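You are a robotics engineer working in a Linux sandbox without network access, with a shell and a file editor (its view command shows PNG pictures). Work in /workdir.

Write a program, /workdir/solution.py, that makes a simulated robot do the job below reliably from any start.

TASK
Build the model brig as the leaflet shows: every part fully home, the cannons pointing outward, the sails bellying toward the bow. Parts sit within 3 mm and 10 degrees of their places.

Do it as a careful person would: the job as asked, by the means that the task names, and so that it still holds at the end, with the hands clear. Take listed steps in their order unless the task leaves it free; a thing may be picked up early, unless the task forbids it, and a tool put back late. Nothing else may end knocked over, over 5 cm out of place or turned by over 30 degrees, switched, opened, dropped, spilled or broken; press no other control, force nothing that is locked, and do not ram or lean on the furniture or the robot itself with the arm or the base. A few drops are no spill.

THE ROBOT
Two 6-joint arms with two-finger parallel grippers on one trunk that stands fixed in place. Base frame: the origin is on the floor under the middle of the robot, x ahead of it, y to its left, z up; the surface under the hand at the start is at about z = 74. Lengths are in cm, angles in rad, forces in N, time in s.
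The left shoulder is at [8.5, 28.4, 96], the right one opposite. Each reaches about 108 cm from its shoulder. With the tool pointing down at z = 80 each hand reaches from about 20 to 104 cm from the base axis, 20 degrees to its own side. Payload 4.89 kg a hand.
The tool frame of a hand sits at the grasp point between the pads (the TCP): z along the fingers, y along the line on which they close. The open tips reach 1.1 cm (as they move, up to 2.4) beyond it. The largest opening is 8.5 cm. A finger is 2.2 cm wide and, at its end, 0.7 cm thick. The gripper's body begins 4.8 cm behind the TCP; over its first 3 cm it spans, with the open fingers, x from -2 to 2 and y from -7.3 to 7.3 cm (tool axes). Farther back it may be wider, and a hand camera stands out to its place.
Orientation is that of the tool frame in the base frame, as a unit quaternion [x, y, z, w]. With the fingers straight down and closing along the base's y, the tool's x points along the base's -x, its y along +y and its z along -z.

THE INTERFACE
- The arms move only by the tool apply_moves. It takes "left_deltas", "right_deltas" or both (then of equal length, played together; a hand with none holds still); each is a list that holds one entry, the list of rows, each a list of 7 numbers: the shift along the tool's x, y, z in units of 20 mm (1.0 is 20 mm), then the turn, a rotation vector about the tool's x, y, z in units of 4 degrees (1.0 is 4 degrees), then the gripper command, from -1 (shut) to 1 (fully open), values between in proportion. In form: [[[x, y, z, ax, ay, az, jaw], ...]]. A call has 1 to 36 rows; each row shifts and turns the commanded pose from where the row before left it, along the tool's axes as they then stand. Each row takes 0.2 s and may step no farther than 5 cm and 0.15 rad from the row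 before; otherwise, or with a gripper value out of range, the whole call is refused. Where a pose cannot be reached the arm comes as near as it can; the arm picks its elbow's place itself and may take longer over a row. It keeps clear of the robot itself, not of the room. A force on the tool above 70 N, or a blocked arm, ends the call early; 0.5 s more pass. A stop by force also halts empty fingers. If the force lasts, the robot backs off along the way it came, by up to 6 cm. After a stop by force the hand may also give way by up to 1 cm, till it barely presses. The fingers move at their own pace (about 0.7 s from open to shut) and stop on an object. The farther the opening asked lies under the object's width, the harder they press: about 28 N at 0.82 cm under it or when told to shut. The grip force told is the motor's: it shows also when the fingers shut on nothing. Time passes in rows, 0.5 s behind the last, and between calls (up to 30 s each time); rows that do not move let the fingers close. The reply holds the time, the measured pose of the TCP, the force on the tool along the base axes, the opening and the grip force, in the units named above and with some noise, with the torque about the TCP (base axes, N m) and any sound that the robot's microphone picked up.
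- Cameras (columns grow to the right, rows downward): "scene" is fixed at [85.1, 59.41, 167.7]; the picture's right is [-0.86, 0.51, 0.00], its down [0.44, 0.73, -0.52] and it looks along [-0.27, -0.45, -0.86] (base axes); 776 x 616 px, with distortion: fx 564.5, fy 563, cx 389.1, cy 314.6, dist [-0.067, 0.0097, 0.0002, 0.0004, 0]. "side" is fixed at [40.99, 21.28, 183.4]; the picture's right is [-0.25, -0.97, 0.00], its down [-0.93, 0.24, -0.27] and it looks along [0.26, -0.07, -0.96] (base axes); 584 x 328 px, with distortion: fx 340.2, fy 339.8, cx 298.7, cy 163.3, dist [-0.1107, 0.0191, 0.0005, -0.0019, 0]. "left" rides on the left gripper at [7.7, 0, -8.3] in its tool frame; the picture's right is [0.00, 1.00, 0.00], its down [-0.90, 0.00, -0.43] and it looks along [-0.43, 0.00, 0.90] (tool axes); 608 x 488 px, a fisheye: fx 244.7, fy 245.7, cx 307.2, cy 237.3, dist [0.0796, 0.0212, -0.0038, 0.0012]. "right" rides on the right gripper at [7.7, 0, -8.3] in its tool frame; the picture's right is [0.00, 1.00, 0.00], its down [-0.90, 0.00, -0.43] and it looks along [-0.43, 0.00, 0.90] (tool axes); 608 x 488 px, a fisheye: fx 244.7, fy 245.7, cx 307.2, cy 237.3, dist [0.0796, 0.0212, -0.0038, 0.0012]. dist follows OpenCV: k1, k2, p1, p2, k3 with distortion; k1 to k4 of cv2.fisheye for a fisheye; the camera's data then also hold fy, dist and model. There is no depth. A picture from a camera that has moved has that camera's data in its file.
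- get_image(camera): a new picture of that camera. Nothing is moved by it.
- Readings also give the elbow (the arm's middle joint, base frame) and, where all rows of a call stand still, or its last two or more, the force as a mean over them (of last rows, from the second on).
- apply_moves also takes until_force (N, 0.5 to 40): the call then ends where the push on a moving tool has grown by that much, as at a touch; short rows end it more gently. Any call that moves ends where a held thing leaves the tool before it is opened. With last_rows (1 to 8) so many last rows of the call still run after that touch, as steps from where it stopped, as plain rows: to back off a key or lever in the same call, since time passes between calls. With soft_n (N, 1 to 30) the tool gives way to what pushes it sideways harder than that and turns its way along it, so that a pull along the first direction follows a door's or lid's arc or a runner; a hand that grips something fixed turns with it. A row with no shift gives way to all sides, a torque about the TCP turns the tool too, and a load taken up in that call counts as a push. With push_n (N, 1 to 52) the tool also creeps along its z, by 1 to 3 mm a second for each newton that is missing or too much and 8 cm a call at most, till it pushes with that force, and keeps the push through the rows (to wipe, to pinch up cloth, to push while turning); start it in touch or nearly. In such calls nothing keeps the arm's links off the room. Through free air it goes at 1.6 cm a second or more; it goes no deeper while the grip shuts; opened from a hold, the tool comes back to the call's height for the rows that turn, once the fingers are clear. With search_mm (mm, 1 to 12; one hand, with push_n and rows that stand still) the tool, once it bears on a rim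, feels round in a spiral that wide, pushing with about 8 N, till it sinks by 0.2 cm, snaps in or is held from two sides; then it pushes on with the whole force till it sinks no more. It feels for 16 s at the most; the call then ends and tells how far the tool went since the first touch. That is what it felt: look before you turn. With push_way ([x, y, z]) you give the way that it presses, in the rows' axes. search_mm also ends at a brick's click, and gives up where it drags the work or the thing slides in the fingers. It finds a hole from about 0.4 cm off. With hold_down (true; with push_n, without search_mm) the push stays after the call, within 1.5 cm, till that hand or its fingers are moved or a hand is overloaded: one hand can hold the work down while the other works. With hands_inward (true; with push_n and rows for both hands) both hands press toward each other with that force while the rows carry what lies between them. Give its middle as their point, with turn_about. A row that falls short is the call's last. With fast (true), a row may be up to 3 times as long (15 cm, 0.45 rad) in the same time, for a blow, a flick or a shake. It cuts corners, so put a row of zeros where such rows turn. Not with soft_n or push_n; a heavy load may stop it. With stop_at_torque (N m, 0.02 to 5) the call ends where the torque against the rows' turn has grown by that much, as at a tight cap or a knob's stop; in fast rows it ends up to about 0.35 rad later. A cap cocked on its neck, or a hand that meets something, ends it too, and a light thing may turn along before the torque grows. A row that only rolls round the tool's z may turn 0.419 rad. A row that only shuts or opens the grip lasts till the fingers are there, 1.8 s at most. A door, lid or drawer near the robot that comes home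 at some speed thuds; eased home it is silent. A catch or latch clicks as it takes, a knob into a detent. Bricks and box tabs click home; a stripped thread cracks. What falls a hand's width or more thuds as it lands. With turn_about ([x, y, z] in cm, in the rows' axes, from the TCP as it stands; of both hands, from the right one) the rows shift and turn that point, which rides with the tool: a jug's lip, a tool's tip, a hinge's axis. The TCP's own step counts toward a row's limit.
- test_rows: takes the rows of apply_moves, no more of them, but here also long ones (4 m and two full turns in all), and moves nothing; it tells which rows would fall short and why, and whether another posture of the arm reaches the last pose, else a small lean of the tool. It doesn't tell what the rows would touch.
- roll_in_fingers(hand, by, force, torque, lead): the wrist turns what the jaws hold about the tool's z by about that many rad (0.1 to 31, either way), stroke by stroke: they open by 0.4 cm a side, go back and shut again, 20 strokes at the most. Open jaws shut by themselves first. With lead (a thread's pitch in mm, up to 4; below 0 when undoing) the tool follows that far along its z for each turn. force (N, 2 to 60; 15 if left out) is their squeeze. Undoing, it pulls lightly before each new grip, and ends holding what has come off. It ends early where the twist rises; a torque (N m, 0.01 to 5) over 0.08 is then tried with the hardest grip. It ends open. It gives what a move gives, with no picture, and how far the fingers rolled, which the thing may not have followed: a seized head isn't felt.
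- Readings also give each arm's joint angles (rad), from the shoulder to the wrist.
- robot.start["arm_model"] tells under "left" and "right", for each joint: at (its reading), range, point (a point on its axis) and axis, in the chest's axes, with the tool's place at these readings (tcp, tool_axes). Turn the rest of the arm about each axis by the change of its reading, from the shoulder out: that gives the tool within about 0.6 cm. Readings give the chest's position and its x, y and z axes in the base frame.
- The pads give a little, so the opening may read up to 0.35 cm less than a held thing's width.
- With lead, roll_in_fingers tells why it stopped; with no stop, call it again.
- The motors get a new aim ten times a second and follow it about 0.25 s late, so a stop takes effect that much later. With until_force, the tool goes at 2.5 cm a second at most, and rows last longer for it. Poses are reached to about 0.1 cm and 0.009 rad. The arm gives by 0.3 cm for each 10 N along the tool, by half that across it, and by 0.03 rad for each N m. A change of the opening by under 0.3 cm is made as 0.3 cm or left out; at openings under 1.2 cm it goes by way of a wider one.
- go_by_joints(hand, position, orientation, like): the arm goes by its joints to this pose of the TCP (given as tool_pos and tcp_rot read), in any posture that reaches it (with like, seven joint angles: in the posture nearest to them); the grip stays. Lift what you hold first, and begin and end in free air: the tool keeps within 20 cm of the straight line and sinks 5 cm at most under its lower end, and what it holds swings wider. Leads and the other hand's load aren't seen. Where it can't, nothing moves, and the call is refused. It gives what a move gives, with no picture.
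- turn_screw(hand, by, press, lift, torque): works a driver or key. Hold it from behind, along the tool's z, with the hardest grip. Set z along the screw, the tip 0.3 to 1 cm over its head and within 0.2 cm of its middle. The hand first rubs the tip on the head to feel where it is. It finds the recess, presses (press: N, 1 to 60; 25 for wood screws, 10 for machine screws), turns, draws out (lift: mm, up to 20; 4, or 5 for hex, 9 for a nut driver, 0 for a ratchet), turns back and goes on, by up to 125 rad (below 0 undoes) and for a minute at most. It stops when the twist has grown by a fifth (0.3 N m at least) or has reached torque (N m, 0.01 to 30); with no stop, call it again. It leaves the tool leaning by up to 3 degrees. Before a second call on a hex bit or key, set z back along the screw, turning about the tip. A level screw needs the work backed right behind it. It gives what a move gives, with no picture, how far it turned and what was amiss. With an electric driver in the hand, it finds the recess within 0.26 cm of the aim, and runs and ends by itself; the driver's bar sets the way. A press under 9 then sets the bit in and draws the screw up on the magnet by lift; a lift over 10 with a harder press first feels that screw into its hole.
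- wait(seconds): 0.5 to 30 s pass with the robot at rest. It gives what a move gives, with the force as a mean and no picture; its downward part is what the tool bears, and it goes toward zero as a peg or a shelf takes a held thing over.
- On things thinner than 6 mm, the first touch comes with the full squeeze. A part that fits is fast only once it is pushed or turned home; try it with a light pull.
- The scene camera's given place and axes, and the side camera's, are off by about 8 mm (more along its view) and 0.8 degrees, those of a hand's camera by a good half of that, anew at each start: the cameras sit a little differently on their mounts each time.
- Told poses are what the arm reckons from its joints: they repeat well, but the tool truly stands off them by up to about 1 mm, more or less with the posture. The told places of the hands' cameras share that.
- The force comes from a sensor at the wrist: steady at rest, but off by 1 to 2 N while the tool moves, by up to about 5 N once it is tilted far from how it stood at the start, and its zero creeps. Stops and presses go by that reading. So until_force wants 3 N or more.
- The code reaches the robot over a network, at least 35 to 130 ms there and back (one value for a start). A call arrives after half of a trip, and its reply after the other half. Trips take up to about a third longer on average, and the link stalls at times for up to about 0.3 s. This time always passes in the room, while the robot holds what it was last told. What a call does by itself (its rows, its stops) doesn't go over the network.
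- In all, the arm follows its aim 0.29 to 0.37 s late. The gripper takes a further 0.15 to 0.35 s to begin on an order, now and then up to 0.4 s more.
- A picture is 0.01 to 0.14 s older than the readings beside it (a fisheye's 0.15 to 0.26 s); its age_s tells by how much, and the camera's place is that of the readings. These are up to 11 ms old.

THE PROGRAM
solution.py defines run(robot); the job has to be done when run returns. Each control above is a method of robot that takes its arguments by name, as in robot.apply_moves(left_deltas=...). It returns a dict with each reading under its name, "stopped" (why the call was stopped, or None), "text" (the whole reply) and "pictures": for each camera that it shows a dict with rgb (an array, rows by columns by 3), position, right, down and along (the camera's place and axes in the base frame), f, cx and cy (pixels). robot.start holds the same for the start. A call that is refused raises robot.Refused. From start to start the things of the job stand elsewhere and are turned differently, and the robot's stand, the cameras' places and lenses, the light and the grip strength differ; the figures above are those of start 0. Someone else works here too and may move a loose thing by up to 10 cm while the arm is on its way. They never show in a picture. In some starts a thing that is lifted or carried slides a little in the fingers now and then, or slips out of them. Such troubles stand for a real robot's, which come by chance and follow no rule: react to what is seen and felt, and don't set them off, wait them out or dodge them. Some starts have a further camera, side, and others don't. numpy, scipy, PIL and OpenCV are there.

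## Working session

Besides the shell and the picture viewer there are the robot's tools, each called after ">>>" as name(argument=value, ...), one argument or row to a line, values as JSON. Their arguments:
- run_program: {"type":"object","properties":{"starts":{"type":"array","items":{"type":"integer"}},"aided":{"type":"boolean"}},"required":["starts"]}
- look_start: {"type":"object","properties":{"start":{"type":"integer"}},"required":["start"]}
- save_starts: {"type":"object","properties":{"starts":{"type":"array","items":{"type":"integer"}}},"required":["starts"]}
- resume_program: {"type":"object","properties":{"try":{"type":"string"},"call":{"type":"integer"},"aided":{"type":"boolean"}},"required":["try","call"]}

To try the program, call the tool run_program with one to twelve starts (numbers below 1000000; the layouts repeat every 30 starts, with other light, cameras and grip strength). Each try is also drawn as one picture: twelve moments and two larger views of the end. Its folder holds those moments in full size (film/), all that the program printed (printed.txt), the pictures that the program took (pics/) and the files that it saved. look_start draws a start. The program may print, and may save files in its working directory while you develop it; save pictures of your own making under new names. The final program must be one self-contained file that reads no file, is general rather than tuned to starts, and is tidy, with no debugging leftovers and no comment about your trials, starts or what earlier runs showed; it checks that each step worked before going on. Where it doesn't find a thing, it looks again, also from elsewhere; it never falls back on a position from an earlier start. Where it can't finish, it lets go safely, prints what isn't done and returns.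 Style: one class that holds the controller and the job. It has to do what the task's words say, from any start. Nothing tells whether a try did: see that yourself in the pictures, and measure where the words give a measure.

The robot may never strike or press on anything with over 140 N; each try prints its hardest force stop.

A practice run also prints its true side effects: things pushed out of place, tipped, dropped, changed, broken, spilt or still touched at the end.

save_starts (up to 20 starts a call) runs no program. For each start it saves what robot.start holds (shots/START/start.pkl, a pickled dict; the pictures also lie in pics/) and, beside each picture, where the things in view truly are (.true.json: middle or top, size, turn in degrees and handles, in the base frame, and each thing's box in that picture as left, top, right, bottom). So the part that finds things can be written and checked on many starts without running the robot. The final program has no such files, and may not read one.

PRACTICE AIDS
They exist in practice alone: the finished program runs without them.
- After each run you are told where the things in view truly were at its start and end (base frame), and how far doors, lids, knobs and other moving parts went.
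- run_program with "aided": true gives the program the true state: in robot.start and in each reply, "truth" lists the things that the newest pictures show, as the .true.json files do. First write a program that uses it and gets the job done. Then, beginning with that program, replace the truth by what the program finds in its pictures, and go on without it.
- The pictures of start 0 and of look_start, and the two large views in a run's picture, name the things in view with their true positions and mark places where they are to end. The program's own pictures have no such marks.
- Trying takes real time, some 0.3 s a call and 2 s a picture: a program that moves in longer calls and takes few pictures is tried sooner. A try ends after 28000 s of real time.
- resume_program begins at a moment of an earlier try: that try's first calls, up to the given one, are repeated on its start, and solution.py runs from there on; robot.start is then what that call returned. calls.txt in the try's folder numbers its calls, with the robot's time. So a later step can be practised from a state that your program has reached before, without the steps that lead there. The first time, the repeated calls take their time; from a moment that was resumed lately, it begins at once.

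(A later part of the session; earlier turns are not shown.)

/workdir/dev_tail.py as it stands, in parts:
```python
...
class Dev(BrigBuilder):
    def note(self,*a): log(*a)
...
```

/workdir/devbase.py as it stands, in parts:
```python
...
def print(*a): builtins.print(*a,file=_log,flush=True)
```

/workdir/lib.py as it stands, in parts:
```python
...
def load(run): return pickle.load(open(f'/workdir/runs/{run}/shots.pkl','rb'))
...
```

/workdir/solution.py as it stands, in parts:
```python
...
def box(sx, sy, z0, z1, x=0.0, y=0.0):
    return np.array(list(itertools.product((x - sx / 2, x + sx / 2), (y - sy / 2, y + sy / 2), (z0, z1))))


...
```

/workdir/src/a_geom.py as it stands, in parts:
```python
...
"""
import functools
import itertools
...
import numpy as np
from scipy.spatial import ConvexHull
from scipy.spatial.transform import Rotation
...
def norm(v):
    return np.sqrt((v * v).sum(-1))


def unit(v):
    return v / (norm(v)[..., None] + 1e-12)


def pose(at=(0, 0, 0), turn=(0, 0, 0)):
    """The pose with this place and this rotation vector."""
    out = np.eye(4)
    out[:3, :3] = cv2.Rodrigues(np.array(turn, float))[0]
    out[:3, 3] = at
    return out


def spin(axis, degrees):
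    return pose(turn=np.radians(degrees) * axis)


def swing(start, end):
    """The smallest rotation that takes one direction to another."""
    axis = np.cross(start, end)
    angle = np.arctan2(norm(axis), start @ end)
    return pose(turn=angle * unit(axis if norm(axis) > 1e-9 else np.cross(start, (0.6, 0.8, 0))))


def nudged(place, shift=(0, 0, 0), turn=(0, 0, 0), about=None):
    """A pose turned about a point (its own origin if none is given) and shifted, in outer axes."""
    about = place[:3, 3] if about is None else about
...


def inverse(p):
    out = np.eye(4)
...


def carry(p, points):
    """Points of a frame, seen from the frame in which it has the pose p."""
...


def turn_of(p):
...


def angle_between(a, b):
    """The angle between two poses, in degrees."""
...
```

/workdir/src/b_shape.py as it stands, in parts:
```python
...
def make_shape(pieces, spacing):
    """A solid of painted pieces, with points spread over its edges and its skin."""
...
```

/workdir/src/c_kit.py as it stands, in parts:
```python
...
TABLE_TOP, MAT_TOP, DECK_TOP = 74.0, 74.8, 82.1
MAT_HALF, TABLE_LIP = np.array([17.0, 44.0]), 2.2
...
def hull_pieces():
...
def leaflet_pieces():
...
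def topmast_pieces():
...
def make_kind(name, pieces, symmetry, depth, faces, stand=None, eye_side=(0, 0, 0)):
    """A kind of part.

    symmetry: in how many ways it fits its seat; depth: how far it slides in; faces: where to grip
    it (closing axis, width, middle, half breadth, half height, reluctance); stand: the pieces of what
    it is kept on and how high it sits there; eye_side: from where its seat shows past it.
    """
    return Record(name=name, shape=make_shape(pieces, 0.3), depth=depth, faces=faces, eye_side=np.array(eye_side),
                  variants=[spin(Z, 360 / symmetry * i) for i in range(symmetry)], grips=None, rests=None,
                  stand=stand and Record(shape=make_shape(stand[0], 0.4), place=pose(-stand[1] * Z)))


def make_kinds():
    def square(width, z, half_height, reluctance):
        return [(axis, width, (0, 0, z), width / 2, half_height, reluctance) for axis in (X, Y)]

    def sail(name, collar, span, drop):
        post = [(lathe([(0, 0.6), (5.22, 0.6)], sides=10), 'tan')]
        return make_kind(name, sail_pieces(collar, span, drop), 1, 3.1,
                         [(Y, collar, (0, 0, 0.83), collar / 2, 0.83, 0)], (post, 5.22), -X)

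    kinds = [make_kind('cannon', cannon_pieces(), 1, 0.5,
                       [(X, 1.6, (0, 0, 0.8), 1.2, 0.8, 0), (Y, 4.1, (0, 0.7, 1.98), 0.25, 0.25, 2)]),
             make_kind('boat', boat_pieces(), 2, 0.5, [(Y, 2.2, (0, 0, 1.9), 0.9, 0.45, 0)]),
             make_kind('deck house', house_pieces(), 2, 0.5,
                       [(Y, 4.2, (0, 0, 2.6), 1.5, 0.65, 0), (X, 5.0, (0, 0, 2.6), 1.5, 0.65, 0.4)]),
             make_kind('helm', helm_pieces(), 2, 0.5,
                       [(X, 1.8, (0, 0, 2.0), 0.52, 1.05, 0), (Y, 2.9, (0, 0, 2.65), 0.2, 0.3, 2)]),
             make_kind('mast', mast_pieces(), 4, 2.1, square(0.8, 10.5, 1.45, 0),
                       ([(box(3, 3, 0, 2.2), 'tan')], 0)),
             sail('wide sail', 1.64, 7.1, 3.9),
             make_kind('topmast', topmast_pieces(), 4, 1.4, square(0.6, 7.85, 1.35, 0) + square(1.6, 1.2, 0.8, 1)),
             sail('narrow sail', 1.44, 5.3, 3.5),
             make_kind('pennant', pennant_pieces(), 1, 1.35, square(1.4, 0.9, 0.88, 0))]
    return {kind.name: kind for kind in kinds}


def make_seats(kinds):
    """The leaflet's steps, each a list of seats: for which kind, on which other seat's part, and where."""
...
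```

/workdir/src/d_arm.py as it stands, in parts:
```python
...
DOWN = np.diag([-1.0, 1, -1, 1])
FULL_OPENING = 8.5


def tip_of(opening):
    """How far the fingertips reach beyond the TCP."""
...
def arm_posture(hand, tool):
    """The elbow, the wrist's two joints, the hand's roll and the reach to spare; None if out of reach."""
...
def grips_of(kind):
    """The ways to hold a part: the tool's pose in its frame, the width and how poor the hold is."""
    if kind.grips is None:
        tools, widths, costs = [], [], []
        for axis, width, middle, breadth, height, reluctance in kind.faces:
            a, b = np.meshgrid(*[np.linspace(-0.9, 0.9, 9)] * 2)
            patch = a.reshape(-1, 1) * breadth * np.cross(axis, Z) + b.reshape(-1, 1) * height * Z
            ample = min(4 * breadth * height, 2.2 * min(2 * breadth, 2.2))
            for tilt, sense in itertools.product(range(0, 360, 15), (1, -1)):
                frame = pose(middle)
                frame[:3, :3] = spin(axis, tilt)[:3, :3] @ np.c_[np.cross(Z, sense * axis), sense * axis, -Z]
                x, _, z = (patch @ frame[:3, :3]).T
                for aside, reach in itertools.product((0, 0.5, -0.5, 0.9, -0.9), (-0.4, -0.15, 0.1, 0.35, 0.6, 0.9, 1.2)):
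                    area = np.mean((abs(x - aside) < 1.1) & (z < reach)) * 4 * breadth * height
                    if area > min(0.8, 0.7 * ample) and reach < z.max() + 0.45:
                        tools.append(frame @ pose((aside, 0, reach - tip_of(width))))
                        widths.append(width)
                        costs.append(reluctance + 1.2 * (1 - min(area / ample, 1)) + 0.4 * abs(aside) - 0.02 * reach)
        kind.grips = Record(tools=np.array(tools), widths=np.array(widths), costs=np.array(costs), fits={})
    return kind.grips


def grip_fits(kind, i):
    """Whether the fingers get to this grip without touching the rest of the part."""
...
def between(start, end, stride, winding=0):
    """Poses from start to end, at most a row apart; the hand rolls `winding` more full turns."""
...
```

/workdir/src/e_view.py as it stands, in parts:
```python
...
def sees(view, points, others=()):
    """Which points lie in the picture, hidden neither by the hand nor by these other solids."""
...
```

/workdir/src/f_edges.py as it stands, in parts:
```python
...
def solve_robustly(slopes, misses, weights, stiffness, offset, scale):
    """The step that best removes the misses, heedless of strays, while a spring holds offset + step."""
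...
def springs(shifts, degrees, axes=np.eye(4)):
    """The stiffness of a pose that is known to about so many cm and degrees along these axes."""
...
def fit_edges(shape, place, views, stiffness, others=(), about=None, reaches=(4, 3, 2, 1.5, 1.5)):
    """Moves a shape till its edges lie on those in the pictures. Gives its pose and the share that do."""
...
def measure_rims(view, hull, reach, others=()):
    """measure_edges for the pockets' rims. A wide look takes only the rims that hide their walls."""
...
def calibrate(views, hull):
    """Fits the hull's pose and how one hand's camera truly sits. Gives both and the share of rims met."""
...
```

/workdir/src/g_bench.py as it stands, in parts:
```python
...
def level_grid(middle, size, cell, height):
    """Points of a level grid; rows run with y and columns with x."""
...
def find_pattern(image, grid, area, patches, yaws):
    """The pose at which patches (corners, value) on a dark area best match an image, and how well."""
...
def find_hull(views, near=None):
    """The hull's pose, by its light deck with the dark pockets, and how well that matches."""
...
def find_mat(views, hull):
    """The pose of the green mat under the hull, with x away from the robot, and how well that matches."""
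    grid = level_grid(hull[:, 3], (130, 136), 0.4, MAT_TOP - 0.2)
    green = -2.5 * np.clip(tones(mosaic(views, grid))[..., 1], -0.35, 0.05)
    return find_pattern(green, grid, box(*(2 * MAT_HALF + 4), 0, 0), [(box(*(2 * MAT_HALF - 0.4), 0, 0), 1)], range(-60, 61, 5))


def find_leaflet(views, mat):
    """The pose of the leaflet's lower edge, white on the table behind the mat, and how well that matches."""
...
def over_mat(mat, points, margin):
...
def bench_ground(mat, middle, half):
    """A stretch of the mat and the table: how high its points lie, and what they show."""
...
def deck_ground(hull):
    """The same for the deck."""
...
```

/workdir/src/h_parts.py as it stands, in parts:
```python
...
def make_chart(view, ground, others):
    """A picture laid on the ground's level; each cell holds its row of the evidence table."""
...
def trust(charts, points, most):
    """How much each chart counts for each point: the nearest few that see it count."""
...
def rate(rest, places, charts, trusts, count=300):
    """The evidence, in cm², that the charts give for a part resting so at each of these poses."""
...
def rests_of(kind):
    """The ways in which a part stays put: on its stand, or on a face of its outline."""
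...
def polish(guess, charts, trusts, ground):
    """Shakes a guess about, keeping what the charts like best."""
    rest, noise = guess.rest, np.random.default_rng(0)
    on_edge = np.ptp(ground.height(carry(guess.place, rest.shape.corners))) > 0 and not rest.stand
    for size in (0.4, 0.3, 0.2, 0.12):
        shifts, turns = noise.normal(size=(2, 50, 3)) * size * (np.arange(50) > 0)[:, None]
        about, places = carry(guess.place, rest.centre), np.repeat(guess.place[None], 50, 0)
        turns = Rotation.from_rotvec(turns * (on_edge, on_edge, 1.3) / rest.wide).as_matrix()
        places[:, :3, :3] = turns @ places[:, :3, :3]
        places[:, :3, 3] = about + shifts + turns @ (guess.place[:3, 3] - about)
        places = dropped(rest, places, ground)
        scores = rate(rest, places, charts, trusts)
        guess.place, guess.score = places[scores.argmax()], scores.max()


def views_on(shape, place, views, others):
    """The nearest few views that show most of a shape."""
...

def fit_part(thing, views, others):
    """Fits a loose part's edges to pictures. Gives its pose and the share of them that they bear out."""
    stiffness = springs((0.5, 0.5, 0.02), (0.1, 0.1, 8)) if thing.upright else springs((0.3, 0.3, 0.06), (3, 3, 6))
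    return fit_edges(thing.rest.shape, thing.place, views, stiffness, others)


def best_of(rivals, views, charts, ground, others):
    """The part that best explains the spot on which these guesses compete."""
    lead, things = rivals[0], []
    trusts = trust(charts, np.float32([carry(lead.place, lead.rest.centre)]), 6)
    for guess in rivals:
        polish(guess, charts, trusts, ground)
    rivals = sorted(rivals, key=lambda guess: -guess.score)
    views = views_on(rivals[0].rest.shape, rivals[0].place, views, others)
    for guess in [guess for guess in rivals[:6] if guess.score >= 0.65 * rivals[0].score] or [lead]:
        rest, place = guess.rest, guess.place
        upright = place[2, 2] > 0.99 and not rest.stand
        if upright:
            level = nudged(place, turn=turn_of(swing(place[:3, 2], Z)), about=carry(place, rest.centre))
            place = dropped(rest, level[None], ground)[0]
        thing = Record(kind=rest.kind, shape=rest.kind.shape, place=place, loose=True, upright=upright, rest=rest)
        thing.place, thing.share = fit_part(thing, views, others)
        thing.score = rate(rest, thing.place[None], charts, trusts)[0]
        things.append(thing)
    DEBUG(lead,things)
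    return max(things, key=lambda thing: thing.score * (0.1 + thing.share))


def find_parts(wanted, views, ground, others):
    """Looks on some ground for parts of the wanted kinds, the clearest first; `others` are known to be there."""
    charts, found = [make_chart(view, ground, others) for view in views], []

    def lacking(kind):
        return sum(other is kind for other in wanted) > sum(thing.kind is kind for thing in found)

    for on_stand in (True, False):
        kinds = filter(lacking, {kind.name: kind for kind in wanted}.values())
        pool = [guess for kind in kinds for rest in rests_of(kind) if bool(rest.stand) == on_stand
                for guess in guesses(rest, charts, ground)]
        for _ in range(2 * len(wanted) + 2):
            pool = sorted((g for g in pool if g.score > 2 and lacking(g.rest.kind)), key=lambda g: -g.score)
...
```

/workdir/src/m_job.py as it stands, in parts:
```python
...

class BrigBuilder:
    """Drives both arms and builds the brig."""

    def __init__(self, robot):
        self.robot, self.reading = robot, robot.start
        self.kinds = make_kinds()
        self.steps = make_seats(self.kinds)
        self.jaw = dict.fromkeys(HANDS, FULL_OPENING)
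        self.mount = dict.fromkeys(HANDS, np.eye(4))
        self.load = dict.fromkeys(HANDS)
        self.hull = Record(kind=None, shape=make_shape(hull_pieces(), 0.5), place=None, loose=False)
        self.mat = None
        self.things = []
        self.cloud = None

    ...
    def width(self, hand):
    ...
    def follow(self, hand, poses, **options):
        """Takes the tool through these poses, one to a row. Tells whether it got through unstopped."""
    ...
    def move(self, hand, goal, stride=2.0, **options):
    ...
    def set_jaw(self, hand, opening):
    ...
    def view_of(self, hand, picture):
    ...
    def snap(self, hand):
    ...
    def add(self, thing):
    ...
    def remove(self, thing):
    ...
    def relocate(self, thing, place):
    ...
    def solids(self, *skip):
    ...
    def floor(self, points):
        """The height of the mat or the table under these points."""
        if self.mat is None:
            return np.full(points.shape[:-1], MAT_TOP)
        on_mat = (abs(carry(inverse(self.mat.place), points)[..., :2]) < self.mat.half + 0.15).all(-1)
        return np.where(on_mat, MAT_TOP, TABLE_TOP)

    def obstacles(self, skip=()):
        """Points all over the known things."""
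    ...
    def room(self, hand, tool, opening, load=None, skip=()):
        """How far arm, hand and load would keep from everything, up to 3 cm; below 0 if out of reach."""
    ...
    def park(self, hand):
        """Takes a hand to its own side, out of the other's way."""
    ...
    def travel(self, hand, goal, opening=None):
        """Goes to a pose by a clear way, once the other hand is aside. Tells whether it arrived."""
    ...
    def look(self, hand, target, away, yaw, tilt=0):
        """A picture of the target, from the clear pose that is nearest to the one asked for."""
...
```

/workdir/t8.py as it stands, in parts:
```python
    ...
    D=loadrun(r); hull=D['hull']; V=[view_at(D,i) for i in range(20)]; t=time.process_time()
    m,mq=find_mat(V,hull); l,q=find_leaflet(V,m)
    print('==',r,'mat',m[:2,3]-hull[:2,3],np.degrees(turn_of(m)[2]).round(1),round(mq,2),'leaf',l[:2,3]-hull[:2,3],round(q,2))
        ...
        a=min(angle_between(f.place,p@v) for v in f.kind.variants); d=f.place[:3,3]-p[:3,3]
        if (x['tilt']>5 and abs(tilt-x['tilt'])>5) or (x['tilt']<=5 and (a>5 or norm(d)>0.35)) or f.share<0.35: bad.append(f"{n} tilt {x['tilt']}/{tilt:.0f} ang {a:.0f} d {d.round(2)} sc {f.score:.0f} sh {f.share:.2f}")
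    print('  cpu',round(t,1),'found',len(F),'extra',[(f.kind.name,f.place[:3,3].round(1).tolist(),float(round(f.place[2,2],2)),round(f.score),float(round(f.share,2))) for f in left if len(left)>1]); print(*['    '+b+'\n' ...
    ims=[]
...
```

View /workdir/v/m1.png

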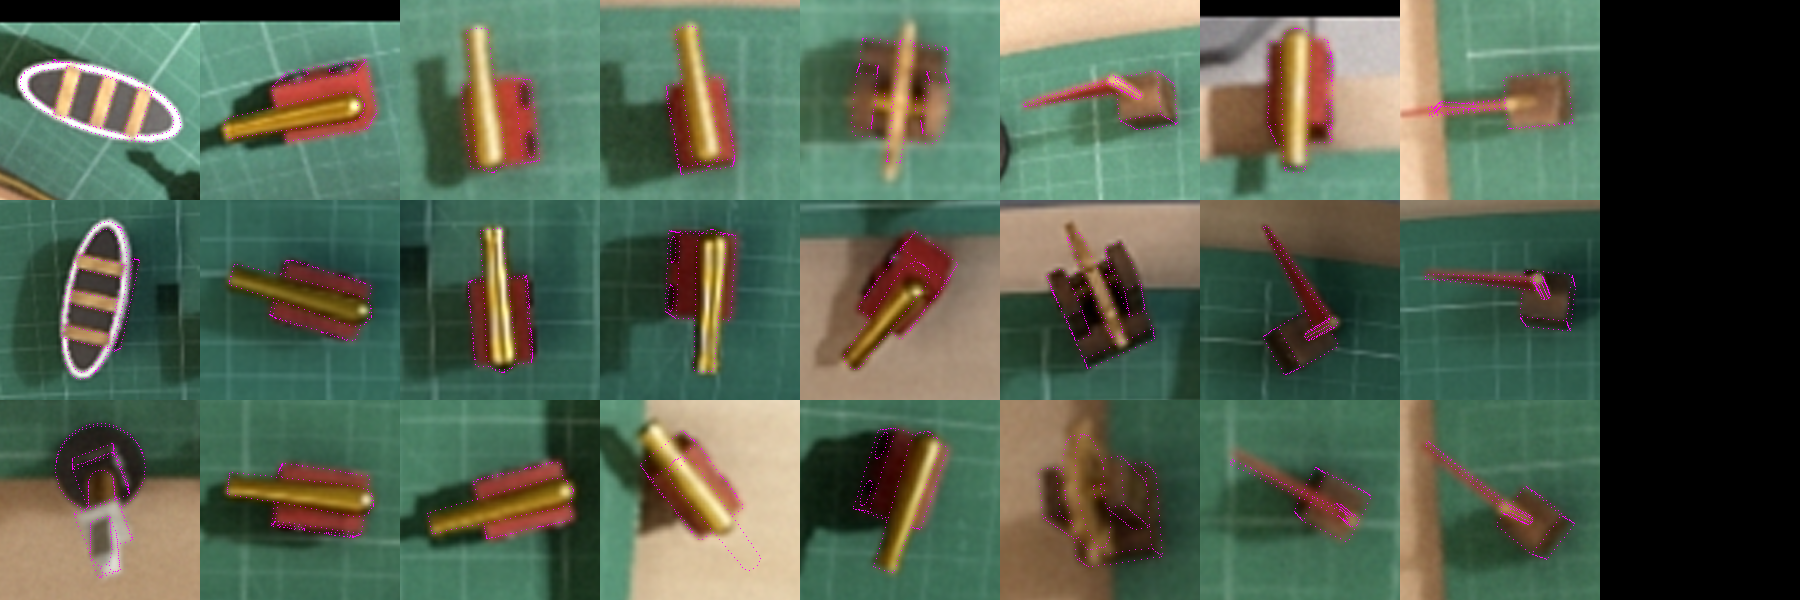

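```bash
cd /workdir && python3 - <<'E'
s=open('src/h_parts.py').read()
s=s.replace('''    on_edge = np.ptp(ground.height(carry(guess.place, rest.shape.corners))) > 0 and not rest.stand
    for size in (0.4, 0.3, 0.2, 0.12):''','''    guess.on_edge = np.ptp(ground.height(carry(guess.place, 1.2 * rest.shape.corners))) > 0 and not rest.stand
    for size in (0.4, 0.3, 0.2, 0.12) + (0.3, 0.2, 0.12) * bool(guess.on_edge):''')
s=s.replace("(on_edge, on_edge, 1.3)","(guess.on_edge, guess.on_edge, 1.3)")
s=s.replace('''        guess.place, guess.score = places[scores.argmax()], scores.max()
''','''        best = (scores - 4 * (places[:, 2, :3] @ rest.centre + places[:, 2, 3])).argmax()
        guess.place, guess.score = places[best], scores[best]
''')
s=s.replace('''"""Shakes a guess about, keeping what the charts like best."""''','''"""Shakes a guess about, keeping what the charts like best and what lies lowest."""''')
a=s.index('def fit_part'); b=s.index('def find_parts')
s=s[:a]+'''def fit_part(thing, views, others):
    """Fits a loose part's edges to pictures. Gives its pose and the share of them that they bear out."""
    stiffness = springs((0.5, 0.5, 0.02), (0.1, 0.1, 8)) if thing.upright else springs((0.3, 0.3, 0.06), (3, 3, 6))
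    return fit_edges(thing.rest.shape, thing.place, views, stiffness, others)


def make_part(guess, views, ground, others):
    """A guess fitted by its edges, and set level if it stands nearly so."""
    rest, place = guess.rest, guess.place
    if guess.on_edge:
        place = fit_edges(rest.shape, place, views, springs((0.3, 0.3, 0.3), (8, 8, 8)), others, reaches=(6, 4, 3, 2))[0]
    upright = place[2, 2] > 0.993 and not rest.stand
    if upright:
        place = nudged(place, turn=turn_of(swing(place[:3, 2], Z)), about=carry(place, rest.centre))
        levels = ground.height(carry(place, rest.shape.corners))
        place[2, 3] = levels[abs(levels - place[2, 3]).argmin()]
    thing = Record(kind=rest.kind, shape=rest.kind.shape, place=place, loose=True, upright=upright, rest=rest,
                   sure=not guess.on_edge and bool(upright or rest.stand), views=views)
    thing.place, thing.share = fit_part(thing, views, others)
    return thing


def best_of(rivals, views, charts, ground, others):
    """The part that best explains the spot on which these guesses compete."""
    trusts = trust(charts, np.float32([carry(rivals[0].place, rivals[0].rest.centre)]), 6)
    for guess in rivals:
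        polish(guess, charts, trusts, ground)
    lead, *rivals = sorted(rivals, key=lambda guess: -guess.score)
    views = views_on(lead.rest.shape, lead.place, views, others)
    things = [make_part(guess, views, ground, others)
              for guess in [lead] + [guess for guess in rivals[:5] if guess.score > 0.65 * lead.score]]
    for thing in things:
        thing.score = rate(thing.rest, thing.place[None], charts, trusts)[0]
        thing.merit = thing.score * (0.1 + thing.share)
    best = max(things, key=lambda thing: thing.merit)
    for thing in things:
        alike = thing.kind is best.kind and any(angle_between(thing.place @ v, best.place) < 20 for v in best.kind.variants)
        best.sure &= best.share > 0.38 and (alike or 1.25 * thing.merit < best.merit)
    return best


'''+s[b:]
open('src/h_parts.py','w').write(s)

s=open('src/c_kit.py').read()
s=s.replace("square(0.8, 10.5, 1.45, 0),","square(0.8, 10.5, 1.45, 0) + pole(1.2, 6.0, 1.5),")
s=s.replace("make_kind('topmast', topmast_pieces(), 4, 1.4, square(0.6, 7.85, 1.35, 0) + square(1.6, 1.2, 0.8, 1)),",
"make_kind('topmast', topmast_pieces(), 4, 1.4,\n                       square(0.6, 7.85, 1.35, 0) + square(1.6, 1.2, 0.8, 1) + pole(0.92, 4.1, 1.2)),")
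s=s.replace('''    def sail(name''','''    def pole(width, z, half_height):
        return [(unit(axis), width, (0, 0, z), 0.2, half_height, 2) for axis in (X, Y, X + Y, X - Y)]

    def sail(name''')
s=s.replace("grips=None, rests=None,","grips=None, rests=None, failed=[],")
open('src/c_kit.py','w').write(s)

s=open('src/m_job.py').read()
s=s.replace("self.hull = Record(kind=None, shape=make_shape(hull_pieces(), 0.5), place=None, loose=False)","self.hull = fixture(make_shape(hull_pieces(), 0.5), None)")
s=s.replace("        self.steps = make_seats(self.kinds)\n","        self.steps = make_seats(self.kinds)\n        self.seats = list(itertools.chain(*self.steps))\n")
s=s.replace('''        on_mat = (abs(carry(inverse(self.mat.place), points)[..., :2]) < self.mat.half + 0.15).all(-1)
        return np.where(on_mat, MAT_TOP, TABLE_TOP)''','''        return np.where(over_mat(self.mat, points, 0.25), MAT_TOP, TABLE_TOP)''')
s=s.replace('''class BrigBuilder:''','''def fixture(shape, place):
    return Record(kind=None, shape=shape, place=place, loose=False)


class BrigBuilder:''')
open('src/m_job.py','w').write(s)
E
cat > src/n_survey.py <<'E'
    # ---- finding things

    def find_ship(self):
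        """Finds the hull, and from its deck how each hand's camera sits. Gives the pictures taken."""
        views = [self.view_of(hand, self.robot.start['pictures'][hand]) for hand in HANDS]
        place, match = find_hull(views)
        for hand, y in (('left', 10), ('right', -10), ('left', 35), ('right', -35)):
            if match < 0.45:
                views += filter(None, [self.look(hand, np.array([68, y, DECK_TOP]), 34, 0)])
                place, match = find_hull(views)
        if match < 0.45:
            return []
        self.hull.place, views, places = place, [], []
        with self.keeping_high():
            for hand in HANDS[::-1]:
                own = []
                for x, *stance in ((0, 27, 0, 0), (4, 21, -80, 0), (-8, 22, -30, 25), (-4, 21, 80, 0), (6, 22, 30, 25)):
                    own += filter(None, [self.look(hand, carry(place, x * X), *stance)])
                if len(own) < 3:
                    return []
                fitted, self.mount[hand], share = calibrate(own, find_hull(own, place)[0])
                if share < 0.5:
                    return []
                views, places = views + own, places + [fitted]
        apart = inverse(places[0]) @ places[1]
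        self.hull.place = places[0] @ pose(apart[:3, 3] / 2, turn_of(apart) / 2)
        self.add(self.hull)
        return views

    @contextlib.contextmanager
    def keeping_high(self):
        """Keeps the hands above whatever may stand about the hull unseen."""
        guard = fixture(make_shape([(box(100, 40, -8, 5, 0, -5), 'mat')], 2), self.hull.place)
        self.add(guard)
        yield
        self.remove(guard)

    def sweep(self, spread=1.0, yaw=0):
        """Pictures from all over the mat, or spread wider."""
        spots = {'left': [(-8, 0), (-8, 19), (-8, 38), (10, 38), (10, 19)],
                 'right': [(10, 0), (10, -19), (10, -38), (-8, -38), (-8, -19)]}
        with self.keeping_high():
            views = [self.look(hand, carry(self.mat, np.array([x, y, 0]) * spread), 26, yaw)
                     for hand in HANDS for x, y in spots[hand]]
        return list(filter(None, views))

    def survey(self):
        """Finds the hull, the mat, the leaflet and the parts. Tells whether the hull was found."""
        views = self.find_ship() or self.find_ship()
        if views:
            self.mat = find_mat(views, self.hull.place)
            views += self.sweep()
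            self.mat = find_mat(views, self.hull.place)
            place, match = find_leaflet(views, self.mat)
            if match > 0.6:
                self.add(fixture(make_shape(leaflet_pieces(), 1.2), place))
            self.discover(views, bench_ground(self.mat, self.mat[:3, 3], MAT_HALF + 13))
        return bool(views)

    def loose(self, kind=None):
        return [thing for thing in self.things if thing.loose and (kind is None or thing.kind is kind)]

    def missing(self):
        """The kinds of the parts that are neither in their seats nor known to lie anywhere."""
        kinds = []
        for seats in self.steps:
            count = sum(seat.part is None for seat in seats) - len(self.loose(seats[0].kind))
            kinds += [seats[0].kind] * count
        return kinds

    def discover(self, views, ground):
        """Looks on some ground for the missing parts."""
        for thing in find_parts(self.missing(), views, ground, self.solids()) if views and self.missing() else []:
            self.add(thing)
            stand = thing.rest.stand
            if stand and not any(shape is stand.shape and norm(place[:2, 3] - thing.place[:2, 3]) < 1.5
                                 for shape, place in self.solids()):
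                self.add(fixture(stand.shape, thing.place @ stand.place))

    def ground_at(self, point, half):
        if point[2] > DECK_TOP - 1:
            return deck_ground(self.hull.place)
        return bench_ground(self.mat, point, half)

    def forget_gone(self, views):
        """Forgets the loose parts whose places these pictures show to be bare. Gives those places."""
        gone = []
        for thing in self.loose():
            centre = carry(thing.place, thing.rest.centre)
            near = [view for view in views if norm(view.pose[:3, 3] - centre) < 35 and sees(view, centre[None])[0]]
            if near:
                ground = self.ground_at(thing.place[:3, 3], 0)
                charts = [make_chart(view, ground, self.solids(thing)) for view in near]
                if rate(thing.rest, thing.place[None], charts, trust(charts, np.float32([centre]), 4))[0] < -1.5:
                    self.remove(thing)
                    gone.append(thing.place[:3, 3])
        return gone

    def look_round(self, point, away, tilt):
        """Pictures of a spot from three sides."""
        for hand in sorted(HANDS, key=lambda hand: norm(self.tool(hand)[:3, 3] - point)):
            views = list(filter(None, [self.look(hand, point, away, yaw, tilt) for yaw in (-55, 0, 55)]))
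            if len(views) > 1:
                break
        return views

    def examine(self, thing):
        """Looks closely at a part whose lie is in doubt, and finds it anew."""
        centre = carry(thing.place, thing.rest.centre)
        views = self.look_round(centre, 12 + 1.5 * thing.shape.radius, 33)
        self.remove(thing)
        for found in find_parts([thing.kind] + self.missing(), views, self.ground_at(thing.place[:3, 3], 7),
                                self.solids())[:1] if views else []:
            found.sure = True
            self.add(found)

    def rescan(self, point):
        """Looks afresh at everything about a spot."""
        point = np.array([*point[:2], MAT_TOP])
        views = self.look_round(point, 25, 18)
        self.forget_gone(views)
        self.discover(views, bench_ground(self.mat, point, 17))

    def search(self, kind):
        """Looks for a part of this kind on the deck and all over the bench, ever wider."""
        for spread, yaw in ((1.0, 0), (1.3, 45), (0.8, -45)):
            if not self.loose(kind):
                views = self.sweep(spread, yaw)
                self.forget_gone(views)
                self.discover(views, bench_ground(self.mat, self.mat[:3, 3], MAT_HALF + 20))
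            if not self.loose(kind):
                views = [self.look_round(carry(self.hull.place, x * X), 24, 20) for x in (-11, 2, 12)]
                self.discover(list(itertools.chain(*views)), deck_ground(self.hull.place))

    def shift_ship(self, change):
        for thing in [self.hull] + [seat.part for seat in self.seats if seat.part]:
            self.relocate(thing, change @ thing.place)

    def sight_deck(self, view, at, others, reaches=(6, 3, 2, 1.5)):
        """Corrects the ship's pose by the pockets' rims about a point. Tells whether they were there."""
        stiffness, moved = springs((0.2, 0.2, 0.01), (0.02, 0.02, 0.5)), np.zeros(6)
        for reach in reaches:
            rims, gain, miss, clear = measure_rims(view, nudged(self.hull.place, moved[:3], moved[3:], at), reach, others)
            weights = 1 / (1 + (norm(rims - at) / 7) ** 2)
            moved += solve_robustly(np.c_[gain, np.cross(rims - at, gain)], miss, clear * weights, stiffness, moved,
                                    0.3 * reach)
        share = (weights * clear * (abs(miss) < 1)).sum() / (weights.sum() + 3)
        self.note('rims', len(rims), share, moved)
        if share > 0.25:
            self.shift_ship(nudged(np.eye(4), moved[:3], moved[3:], at))
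        return share > 0.25

    def refind_ship(self, hand):
        """Finds the hull anew when it is not where it was."""
        middle = self.hull.place[:3, 3]
        views = list(filter(None, [self.look(hand, middle, 32, yaw, 10) for yaw in (-40, 40)]))
        place, match = find_hull(views, self.hull.place)
        if match > 0.4:
            self.shift_ship(place @ inverse(self.hull.place))
            for view in views:
                self.sight_deck(view, place[:3, 3], self.solids(self.hull), (8, 6, 4, 3, 2.5))

E
cat > src/p_plan.py <<'E'
    # ---- choosing a grip

    def seat_place(self, seat):
        return (seat.on.part if seat.on else self.hull).place @ seat.offset

    def opening_at(self, hand, tool, width, thing, extras):
        """The first of these openings with which the fingers get to the tool's pose and away; else None."""
        if min(self.room(hand, nudged(tool, up * Z), width, skip=[thing]) for up in (0, 2.5)) < 0.12:
            return None
        for extra in extras:
            if width + extra <= FULL_OPENING and all(
                    self.room(hand, tool @ pose(-back * Z), width + extra, skip=[thing]) > need
                    for back, need in ((0, 0.14), (1.2, 0.2), (3, 0.3), (6, 0.6))):
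                return width + extra
        return None

    def plan(self, thing, start, goals, rise=2.0, ceiling=7.0):
        """The best hand and grip to take a part from start to one of the goals, with `rise` of room above it."""
        kind, options = thing.kind, []
        grips = grips_of(kind)
        picks = start @ grips.tools

        def awkward(tools):
            tilt = np.degrees(np.arccos(np.clip(-tools[:, 2, 2], -1, 1)))
            corners = grips.tips @ tools[:, :3, :3].transpose(0, 2, 1) + tools[:, None, :3, 3]
            low = (corners[..., 2] - self.floor(corners)).min(1)
            return np.where((tilt < 64) & (low > 0.12), (tilt / 40) ** 1.5 + 0.1 * (low < 0.25), np.inf)

        holding = grips.costs + 1.5 * (grips.tools[:, :3, 0] @ kind.eye_side < -0.1) + 0.5 * awkward(picks)
        for g, goal in enumerate(goals):
            costs = holding + awkward(goal @ grips.tools)
            options += [(costs[i], g, i) for i in np.flatnonzero(costs < ceiling)]

        @functools.cache
        def strain(hand, g, i):
            tool, up = (picks[i], kind.depth + 1) if g is None else (goals[g] @ grips.tools[i], rise)
            postures = [arm_posture(hand, p) for p in (tool, nudged(tool, up * Z), tool @ pose(-6 * Z))]
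            if not all(postures) or max(abs(p.roll) for p in postures) > 2.85:
                return np.inf
            spare = min(p.spare for p in postures)
            failures = sum(g is None and side == hand and angle_between(tool, other) < 25 for side, other in kind.failed)
            return np.inf if spare < 1.2 else 1 / spare + 0.02 * abs(postures[0].roll) + 0.6 * failures

        @functools.cache
        def opening(hand, g, i):
            tool, extras = (picks[i], (1.6, 0.8)) if g is None else (goals[g] @ grips.tools[i], (0.9, 0.5))
            return self.opening_at(hand, tool, grips.widths[i], thing, extras)

        best = None
        for cost, g, i in sorted(options):
            if best and cost >= best.cost - 0.12:
                break
            for hand in HANDS:
                limit = (best.cost if best else ceiling) - cost - strain(hand, None, i)
                if (limit > 0 and grip_fits(kind, i) and strain(hand, g, i) < limit
                        and opening(hand, None, i) and opening(hand, g, i)):
                    best = Record(cost=cost + strain(hand, None, i) + strain(hand, g, i), thing=thing, hand=hand,
                                  tool=grips.tools[i], width=grips.widths[i], index=g, goal=goals[g], seat=None,
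                                  opening=opening(hand, None, i), release=opening(hand, g, i))
        return best

    def plan_seating(self, thing, start, seats, ceiling):
        """The best plan that takes a part from start straight into one of these seats."""
        choices = [(seat, variant) for seat in seats for variant in thing.kind.variants]
        plan = self.plan(thing, start, [self.seat_place(seat) @ variant for seat, variant in choices],
                         thing.kind.depth + 2, ceiling)
        if plan:
            plan.seat, plan.variant = choices[plan.index]
        return plan

    def free_places(self, thing):
        """Poses in which a part could be laid on the barest spot of the mat that both hands reach."""
        spots = carry(self.mat, level_grid((0, 0), 2 * MAT_HALF - 9, 1.5, 0).reshape(-1, 3))
        apart = KDTree(self.obstacles([thing])[:, :2]).query(spots[:, :2])[0]
        spot = spots[(np.minimum(apart, thing.shape.radius + 7) - 0.06 * norm(spots - (55, 0, MAT_TOP))).argmax()]
        return [pose(spot) @ spin(Z, yaw) @ rest.place
                for rest in rests_of(thing.kind) if not rest.stand for yaw in range(0, 360, 45)]

    def plan_relay(self, thing, seats):
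        """The first move for a part that no good grip takes straight to a seat: mostly, to lay it otherwise."""
        places = self.free_places(thing)
        for ceiling in (GOOD_GRIP, POOR_GRIP):
            ready = [place for place in places if self.plan_seating(thing, place, seats, ceiling)]
            plan = self.plan_seating(thing, thing.place, seats, ceiling) or self.plan(thing, thing.place, ready)
            if plan:
                return plan
        while places:
            plan = self.plan(thing, thing.place, places)
            if not plan or self.plan(thing, places.pop(plan.index), ready):
                return plan
        return None

    def plan_clearing(self, thing):
        """A plan that takes a loose neighbour out of a part's way."""
        for other in sorted(self.loose(), key=lambda other: norm(other.place[:3, 3] - thing.place[:3, 3])):
            if other is not thing and not other.rest.stand and norm(other.place[:3, 3] - thing.place[:3, 3]) < 10:
                plan = self.plan(other, other.place, self.free_places(other))
                if plan:
                    return plan
        return None

    def next_move(self, seats):
        """The best plan toward filling one of these seats; None if there is none."""
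        parts = self.loose(seats[0].kind)
        plans = list(filter(None, [self.plan_seating(thing, thing.place, seats, GOOD_GRIP) for thing in parts]))
        if plans:
            return min(plans, key=lambda plan: plan.cost)
        detours = itertools.chain((self.plan_relay(thing, seats) for thing in parts), map(self.plan_clearing, parts))
        return next(filter(None, detours), None)

E
cat > src/q_do.py <<'E'
    # ---- handling a part

    def approach(self, plan):
        """Goes to just above a part. Tells whether it and its neighbours still lie as they did."""
        thing, was = plan.thing, plan.thing.place
        if not self.travel(plan.hand, was @ plan.tool @ pose(-6 * Z), plan.opening):
            return False
        view = self.snap(plan.hand)
        gone = self.forget_gone([view])
        if gone:
            self.rescan(gone[0])
            return False
        others = self.solids(thing)
        place, share = fit_part(thing, [view], others)
        if share > 0.25 and not thing.upright:
            place = fit_part(thing, [view] + thing.views, others)[0]
        self.note('approach', share, inverse(was) @ place)
        thing.sure = share > 0.25 and norm(place[:3, 3] - was[:3, 3]) < 0.8 and angle_between(place, was) < 12
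        if thing.sure:
            self.relocate(thing, place)
        return thing.sure

    def grasp(self, plan):
        """Takes up a part from just above it. Tells whether it is in the hand."""
        thing, hand = plan.thing, plan.hand
        tool, thing.sure = thing.place @ plan.tool, False
        self.move(hand, tool @ pose(-2.5 * Z))
        if self.move(hand, tool, 0.5, until_force=8):
            self.set_jaw(hand, 0)
            if abs(self.width(hand) - plan.width + 0.1) < 0.4:
                grip, meant = inverse(self.tool(hand)) @ thing.place, inverse(plan.tool)
                grip = swing(grip[:3, :3] @ meant[1, :3], Y) @ pose(-tip_of(plan.width) * Z) @ grip
                thing.grip = pose((0, meant[1, 3] - grip[1, 3], tip_of(plan.width))) @ grip
                thing.width, self.load[hand] = self.width(hand), thing
                self.remove(thing)
                self.move(hand, nudged(self.tool(hand), (thing.kind.depth + 0.8 if thing.rest.stand else 2) * Z), 0.6)
                return True
            self.set_jaw(hand, plan.opening)
        self.move(hand, self.tool(hand) @ pose(-6 * Z))
        return False

    def holds(self, hand):
        """Whether the hand's load is still between its fingers as it was."""
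        return abs(self.width(hand) - self.load[hand].width) < 0.25

    def refit_load(self, hand, view):
        """Fits the held part to the hand's picture. Gives the share of its edges that it bears out."""
        thing, tool = self.load[hand], self.tool(hand)
        stiffness = springs((0.1, 0.04, 0.02), (0.4, 1.0, 1.0), tool)
        place, share = fit_edges(thing.shape, tool @ thing.grip, [view], stiffness, about=carry(tool, 1.5 * Z))
        thing.grip = inverse(tool) @ place
        return share

    def sight_seat(self, seat, view, hand):
        """Corrects a seat's place by this hand's picture. Tells whether the picture shows it there."""
        others = [(self.load[hand].shape, self.tool(hand) @ self.load[hand].grip)]
        if not seat.on:
            return self.sight_deck(view, self.seat_place(seat)[:3, 3] + seat.kind.depth * Z, others + self.solids(self.hull))
        support = seat.on.part
        place, share = fit_edges(support.shape, support.place, [view], springs((0.15, 0.15, 0.02), (1, 1, 1.5)),
                                 others + self.solids(support, self.hull), carry(support.place, support.kind.depth / 2 * Z),
                                 reaches=(6, 4, 3, 2, 1.5))
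        self.note('support', share, inverse(support.place) @ place)
        if share > 0.2:
            self.relocate(support, place)
        return share > 0.2

    def settle_at(self, hand, goal, up):
        """Comes down on a pose exactly; small steps stick, so a miss is made good from higher up."""
        self.move(hand, goal, 0.5)
        for _ in range(2):
            miss = goal[:3, 3] - self.tool(hand)[:3, 3]
            if norm(miss - (miss @ up) * up) < 0.04 and angle_between(self.tool(hand), goal) < 0.4:
                break
            above = nudged(goal, up)
            self.follow(hand, [above, above] + between(above, goal, 0.5) + [goal])

    def press(self, hand, way, force, **options):
        tool = self.tool(hand)
        self.follow(hand, [tool, tool], push_n=force, push_way=[float(v) for v in way @ tool[:3, :3]], **options)

    def push_home(self, hand, place):
        """Lowers the held part into a seat and pushes, till a light pull finds it fast. Tells whether it is."""
        thing, up = self.load[hand], place[:3, 2]

        def gap():
            return (inverse(place) @ self.tool(hand) @ thing.grip)[2, 3]

        for force in (22, 33, 45):
            self.move(hand, nudged(self.tool(hand), -(gap() + 0.5) * up), 0.1 + thing.kind.depth / 20, until_force=6)
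            self.note('touch', gap())
            if gap() > 0.2 and self.holds(hand):
                self.press(hand, -up, 12, search_mm=3)
                self.note('searched', gap())
            if not self.holds(hand):
                return False
            self.press(hand, -up, force)
            left = gap()
            fast = not self.move(hand, nudged(self.tool(hand), 0.5 * up), 0.1, until_force=3.5) and self.holds(hand)
            self.note('pushed', force, left, 'pulled', gap(), fast)
            if fast:
                self.press(hand, -up, force)
                self.note('repushed', gap())
                if gap() < 0.7:
                    return True
            elif left > 0.25:
                break
        return False

    def insert(self, plan):
        """Sets the held part into its seat. Tells whether it is home."""
        thing, hand, depth = plan.thing, plan.hand, plan.seat.kind.depth

        def tool_at(height):
            return self.seat_place(plan.seat) @ pose(height * Z) @ plan.variant @ inverse(thing.grip)

        for attempt in range(4):
            if not self.travel(hand, tool_at(depth + 1.6)) or not self.holds(hand):
                break
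            view = self.snap(hand)
            self.refit_load(hand, view)
            if not self.sight_seat(plan.seat, view, hand) and attempt == 0:
                self.refind_ship(hand)
                continue
            place = self.seat_place(plan.seat)
            self.settle_at(hand, tool_at(depth + 0.4), place[:3, 2])
            if self.push_home(hand, place):
                return True
            self.move(hand, nudged(self.tool(hand), (tool_at(depth + 1.6) - self.tool(hand))[2, 3] * place[:3, 2]), 0.5)
            if not self.holds(hand):
                break
        return False

    def release(self, hand, place, opening):
        """Lets the held part go, where it stands at this place, and draws the hand away."""
        thing, self.load[hand] = self.load[hand], None
        thing.place = place
        self.add(thing)
        self.set_jaw(hand, opening)
        self.move(hand, self.tool(hand) @ pose(-6 * Z), 1.5)

    def set_down(self, hand, place, opening):
        """Lays the held part down at a place, by touch."""
        thing = self.load[hand]
        height = 1.5 + thing.kind.depth * bool(thing.rest.stand)
        if self.travel(hand, nudged(place, height * Z) @ inverse(thing.grip)) and self.holds(hand):
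            self.refit_load(hand, self.snap(hand))
            self.move(hand, nudged(place, height * Z) @ inverse(thing.grip))
        if self.width(hand) > 0.15:
            corners = carry(self.tool(hand) @ thing.grip, thing.shape.corners)
            self.move(hand, nudged(self.tool(hand), (TABLE_TOP - 0.5 - corners[:, 2].min()) * Z), 0.2, until_force=4)
            self.release(hand, self.tool(hand) @ thing.grip, max(opening, self.width(hand) + 0.5))

    def check_seated(self, seat, views):
        """Fits a seat's part to pictures. Gives its pose, and whether it sits within the leaflet's limits."""
        thing, foot = seat.part, carry(seat.part.place, seat.kind.depth / 2 * Z)
        place, share = fit_edges(thing.shape, thing.place, views, springs((0.08, 0.08, 0.05), (1, 1, 2)),
                                 self.solids(thing), foot)
        off = inverse(self.seat_place(seat)) @ place
        self.note('seated', seat.kind.name, share, off)
        return place, share > 0.2 and norm(off[:3, 3]) < 0.3 and angle_between(off, np.eye(4)) < 10

    def carry_out(self, plan):
        """Takes a part to its seat, or to where it is laid down on the way."""
        thing, hand = plan.thing, plan.hand
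        thing.kind.failed.append((hand, thing.place @ plan.tool))
        if not self.approach(plan) or not self.grasp(plan):
            return
        if plan.seat and self.insert(plan):
            thing.loose, plan.seat.part = False, thing
            self.release(hand, self.seat_place(plan.seat), plan.release)
            place, sits = self.check_seated(plan.seat, [self.snap(hand)])
            if sits:
                self.relocate(thing, place)
            thing.kind.failed.clear()
            return
        if self.width(hand) > 0.15:
            self.set_down(hand, *((thing.place, plan.opening) if plan.seat else (plan.goal, plan.release)))
        if self.load[hand]:
            self.load[hand], lost = None, self.tool(hand)[:3, 3]
            self.set_jaw(hand, 4)
            self.rescan(lost)

    # ---- the build

    def fill(self, seats):
        """Carries out one step of the leaflet. Tells whether all its seats are filled."""
        kind = seats[0].kind
        for _ in range(7 + 3 * len(seats)):
            free = [seat for seat in seats if seat.part is None]
            if not free:
                break
            for _ in range(2):
                self.search(kind)
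                for thing in self.loose(kind):
                    if not thing.sure:
                        self.examine(thing)
            plan = self.next_move(free)
            if not plan:
                break
            self.carry_out(plan)
        return all(seat.part for seat in seats)

    def build(self):
        try:
            if self.survey():
                all(map(self.fill, self.steps))
        except self.robot.Refused as refusal:
            print('The robot refused a move:', refusal)
        for hand in HANDS:
            if self.load[hand]:
                self.set_down(hand, self.load[hand].place, 0)
            self.park(hand)
        undone = [seat.kind.name for seat in self.seats if seat.part is None]
        print('Not fitted: ' + ', '.join(undone) if undone else 'The brig is built.')
E
python3 - <<'E'
s=open('/workdir/src/a_geom.py').read()
s=s.replace("import functools","import contextlib\nimport functools").replace("import ConvexHull","import ConvexHull, KDTree")
open('/workdir/src/a_geom.py','w').write(s)
s=open('/workdir/src/d_arm.py').read()
s=s.replace("FULL_OPENING = 8.5\n","FULL_OPENING = 8.5\nGOOD_GRIP, POOR_GRIP = 2.2, 5.0\n")
s=s.replace("        kind.grips = Record(tools=np.array(tools), widths=np.array(widths), costs=np.array(costs), fits={})",
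"        tips = [box(2.2, width + 1.5, tip_of(width), tip_of(width))[::2] for width in widths]\n        kind.grips = Record(tools=np.array(tools), widths=np.array(widths), costs=np.array(costs), tips=np.array(tips),\n                            fits={})")
open('/workdir/src/d_arm.py','w').write(s)
s=open('/workdir/src/g_bench.py').read()
s=s.replace("with x away from the robot, and how well that matches.","with x away from the robot.")
s=s.replace("    return find_pattern(green, grid, box(*(2 * MAT_HALF + 4), 0, 0), [(box(*(2 * MAT_HALF - 0.4), 0, 0), 1)], range(-60, 61, 5))",
"    area, mat = box(*(2 * MAT_HALF + 4), 0, 0), box(*(2 * MAT_HALF - 0.4), 0, 0)\n    return nudged(find_pattern(green, grid, area, [(mat, 1)], range(-60, 61, 5))[0], 0.2 * Z)")
open('/workdir/src/g_bench.py','w').write(s)
s=open('/workdir/t8.py').read().replace("m,mq=find_mat(V,hull)","m=find_mat(V,hull); mq=0").replace("sh {f.share:.2f}","sh {f.share:.2f} sure {f.sure}").replace("'found',len(F),","'found',len(F),'unsure',[f.kind.name for f in F if not f.sure],")
open('/workdir/t8.py','w').write(s)
E
(python3 t8.py $(cd runs; ls -d 012_* | head -8) > v/o1.txt &  python3 t8.py $(cd runs; ls -d 012_* | tail -4; ls -d 010_*) > v/o2.txt; wait); cat v/o1.txt v/o2.txt | sed 's/ mat .*//; s/extra \[\]//' | tr -d '\n' | sed 's/==/\n/g'
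```

```text
 012_start33  cpu 27.1 found 17 unsure ['deck house', 'topmast', 'cannon', 'pennant']     pennant tilt 0/90 ang 177 d [-0.02  0.58  0.57] sc 7 sh 0.49 sure False
 012_start34  cpu 14.8 found 17 unsure ['topmast', 'cannon'] 
 012_start35  cpu 12.4 found 17 unsure ['deck house', 'topmast', 'helm'] 
 012_start36  cpu 11.8 found 17 unsure ['deck house', 'topmast'] 
 012_start42  cpu 13.0 found 17 unsure ['deck house', 'cannon', 'helm', 'pennant', 'pennant'] extra [('cannon', [83.0, 35.9, 74.5], 0.95, 17, 0.48), ('pennant', [51.2, -31.8, 74.8], 1.0, 10, 0.48)]    MISSED cannon [83.9, 35.4, 75.4] 21
 012_start44  cpu 13.1 found 17 unsure ['topmast', 'helm', 'pennant'] 
 012_start45  cpu 20.0 found 17 unsure ['cannon', 'pennant', 'pennant'] 
 012_start47  cpu 11.2 found 17 unsure ['topmast', 'topmast', 'cannon', 'pennant'] 
 012_start50  cpu 15.4 found 17 unsure ['deck house', 'cannon', 'cannon', 'pennant', 'topmast']     cannon tilt 0/8 ang 8 d [0.02 0.22 0.06] sc 14 sh 0.46 sure False
 012_start53  cpu 12.9 found 17 unsure ['topmast', 'cannon', 'cannon', 'helm'] 
 012_start56  cpu 12.6 found 17 unsure ['topmast', 'topmast', 'cannon', 'helm', 'pennant']     helm tilt 0/0 ang 1 d [ 0.05 -0.05  0.  ] sc 14 sh 0.32 sure False
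 012_start58  cpu 11.9 found 17 unsure ['topmast', 'topmast', 'cannon', 'cannon', 'pennant'] 
 010_start0  cpu 11.8 found 17 unsure ['topmast', 'topmast', 'cannon', 'helm'] 
 010_start1  cpu 13.2 found 17 unsure ['topmast', 'cannon', 'cannon'] 
 010_start7  cpu 11.4 found 17 unsure ['topmast', 'cannon', 'pennant', 'pennant'] 
 010_start9  cpu 13.3 found 17 unsure ['deck house', 'topmast', 'topmast', 'cannon'] 
```

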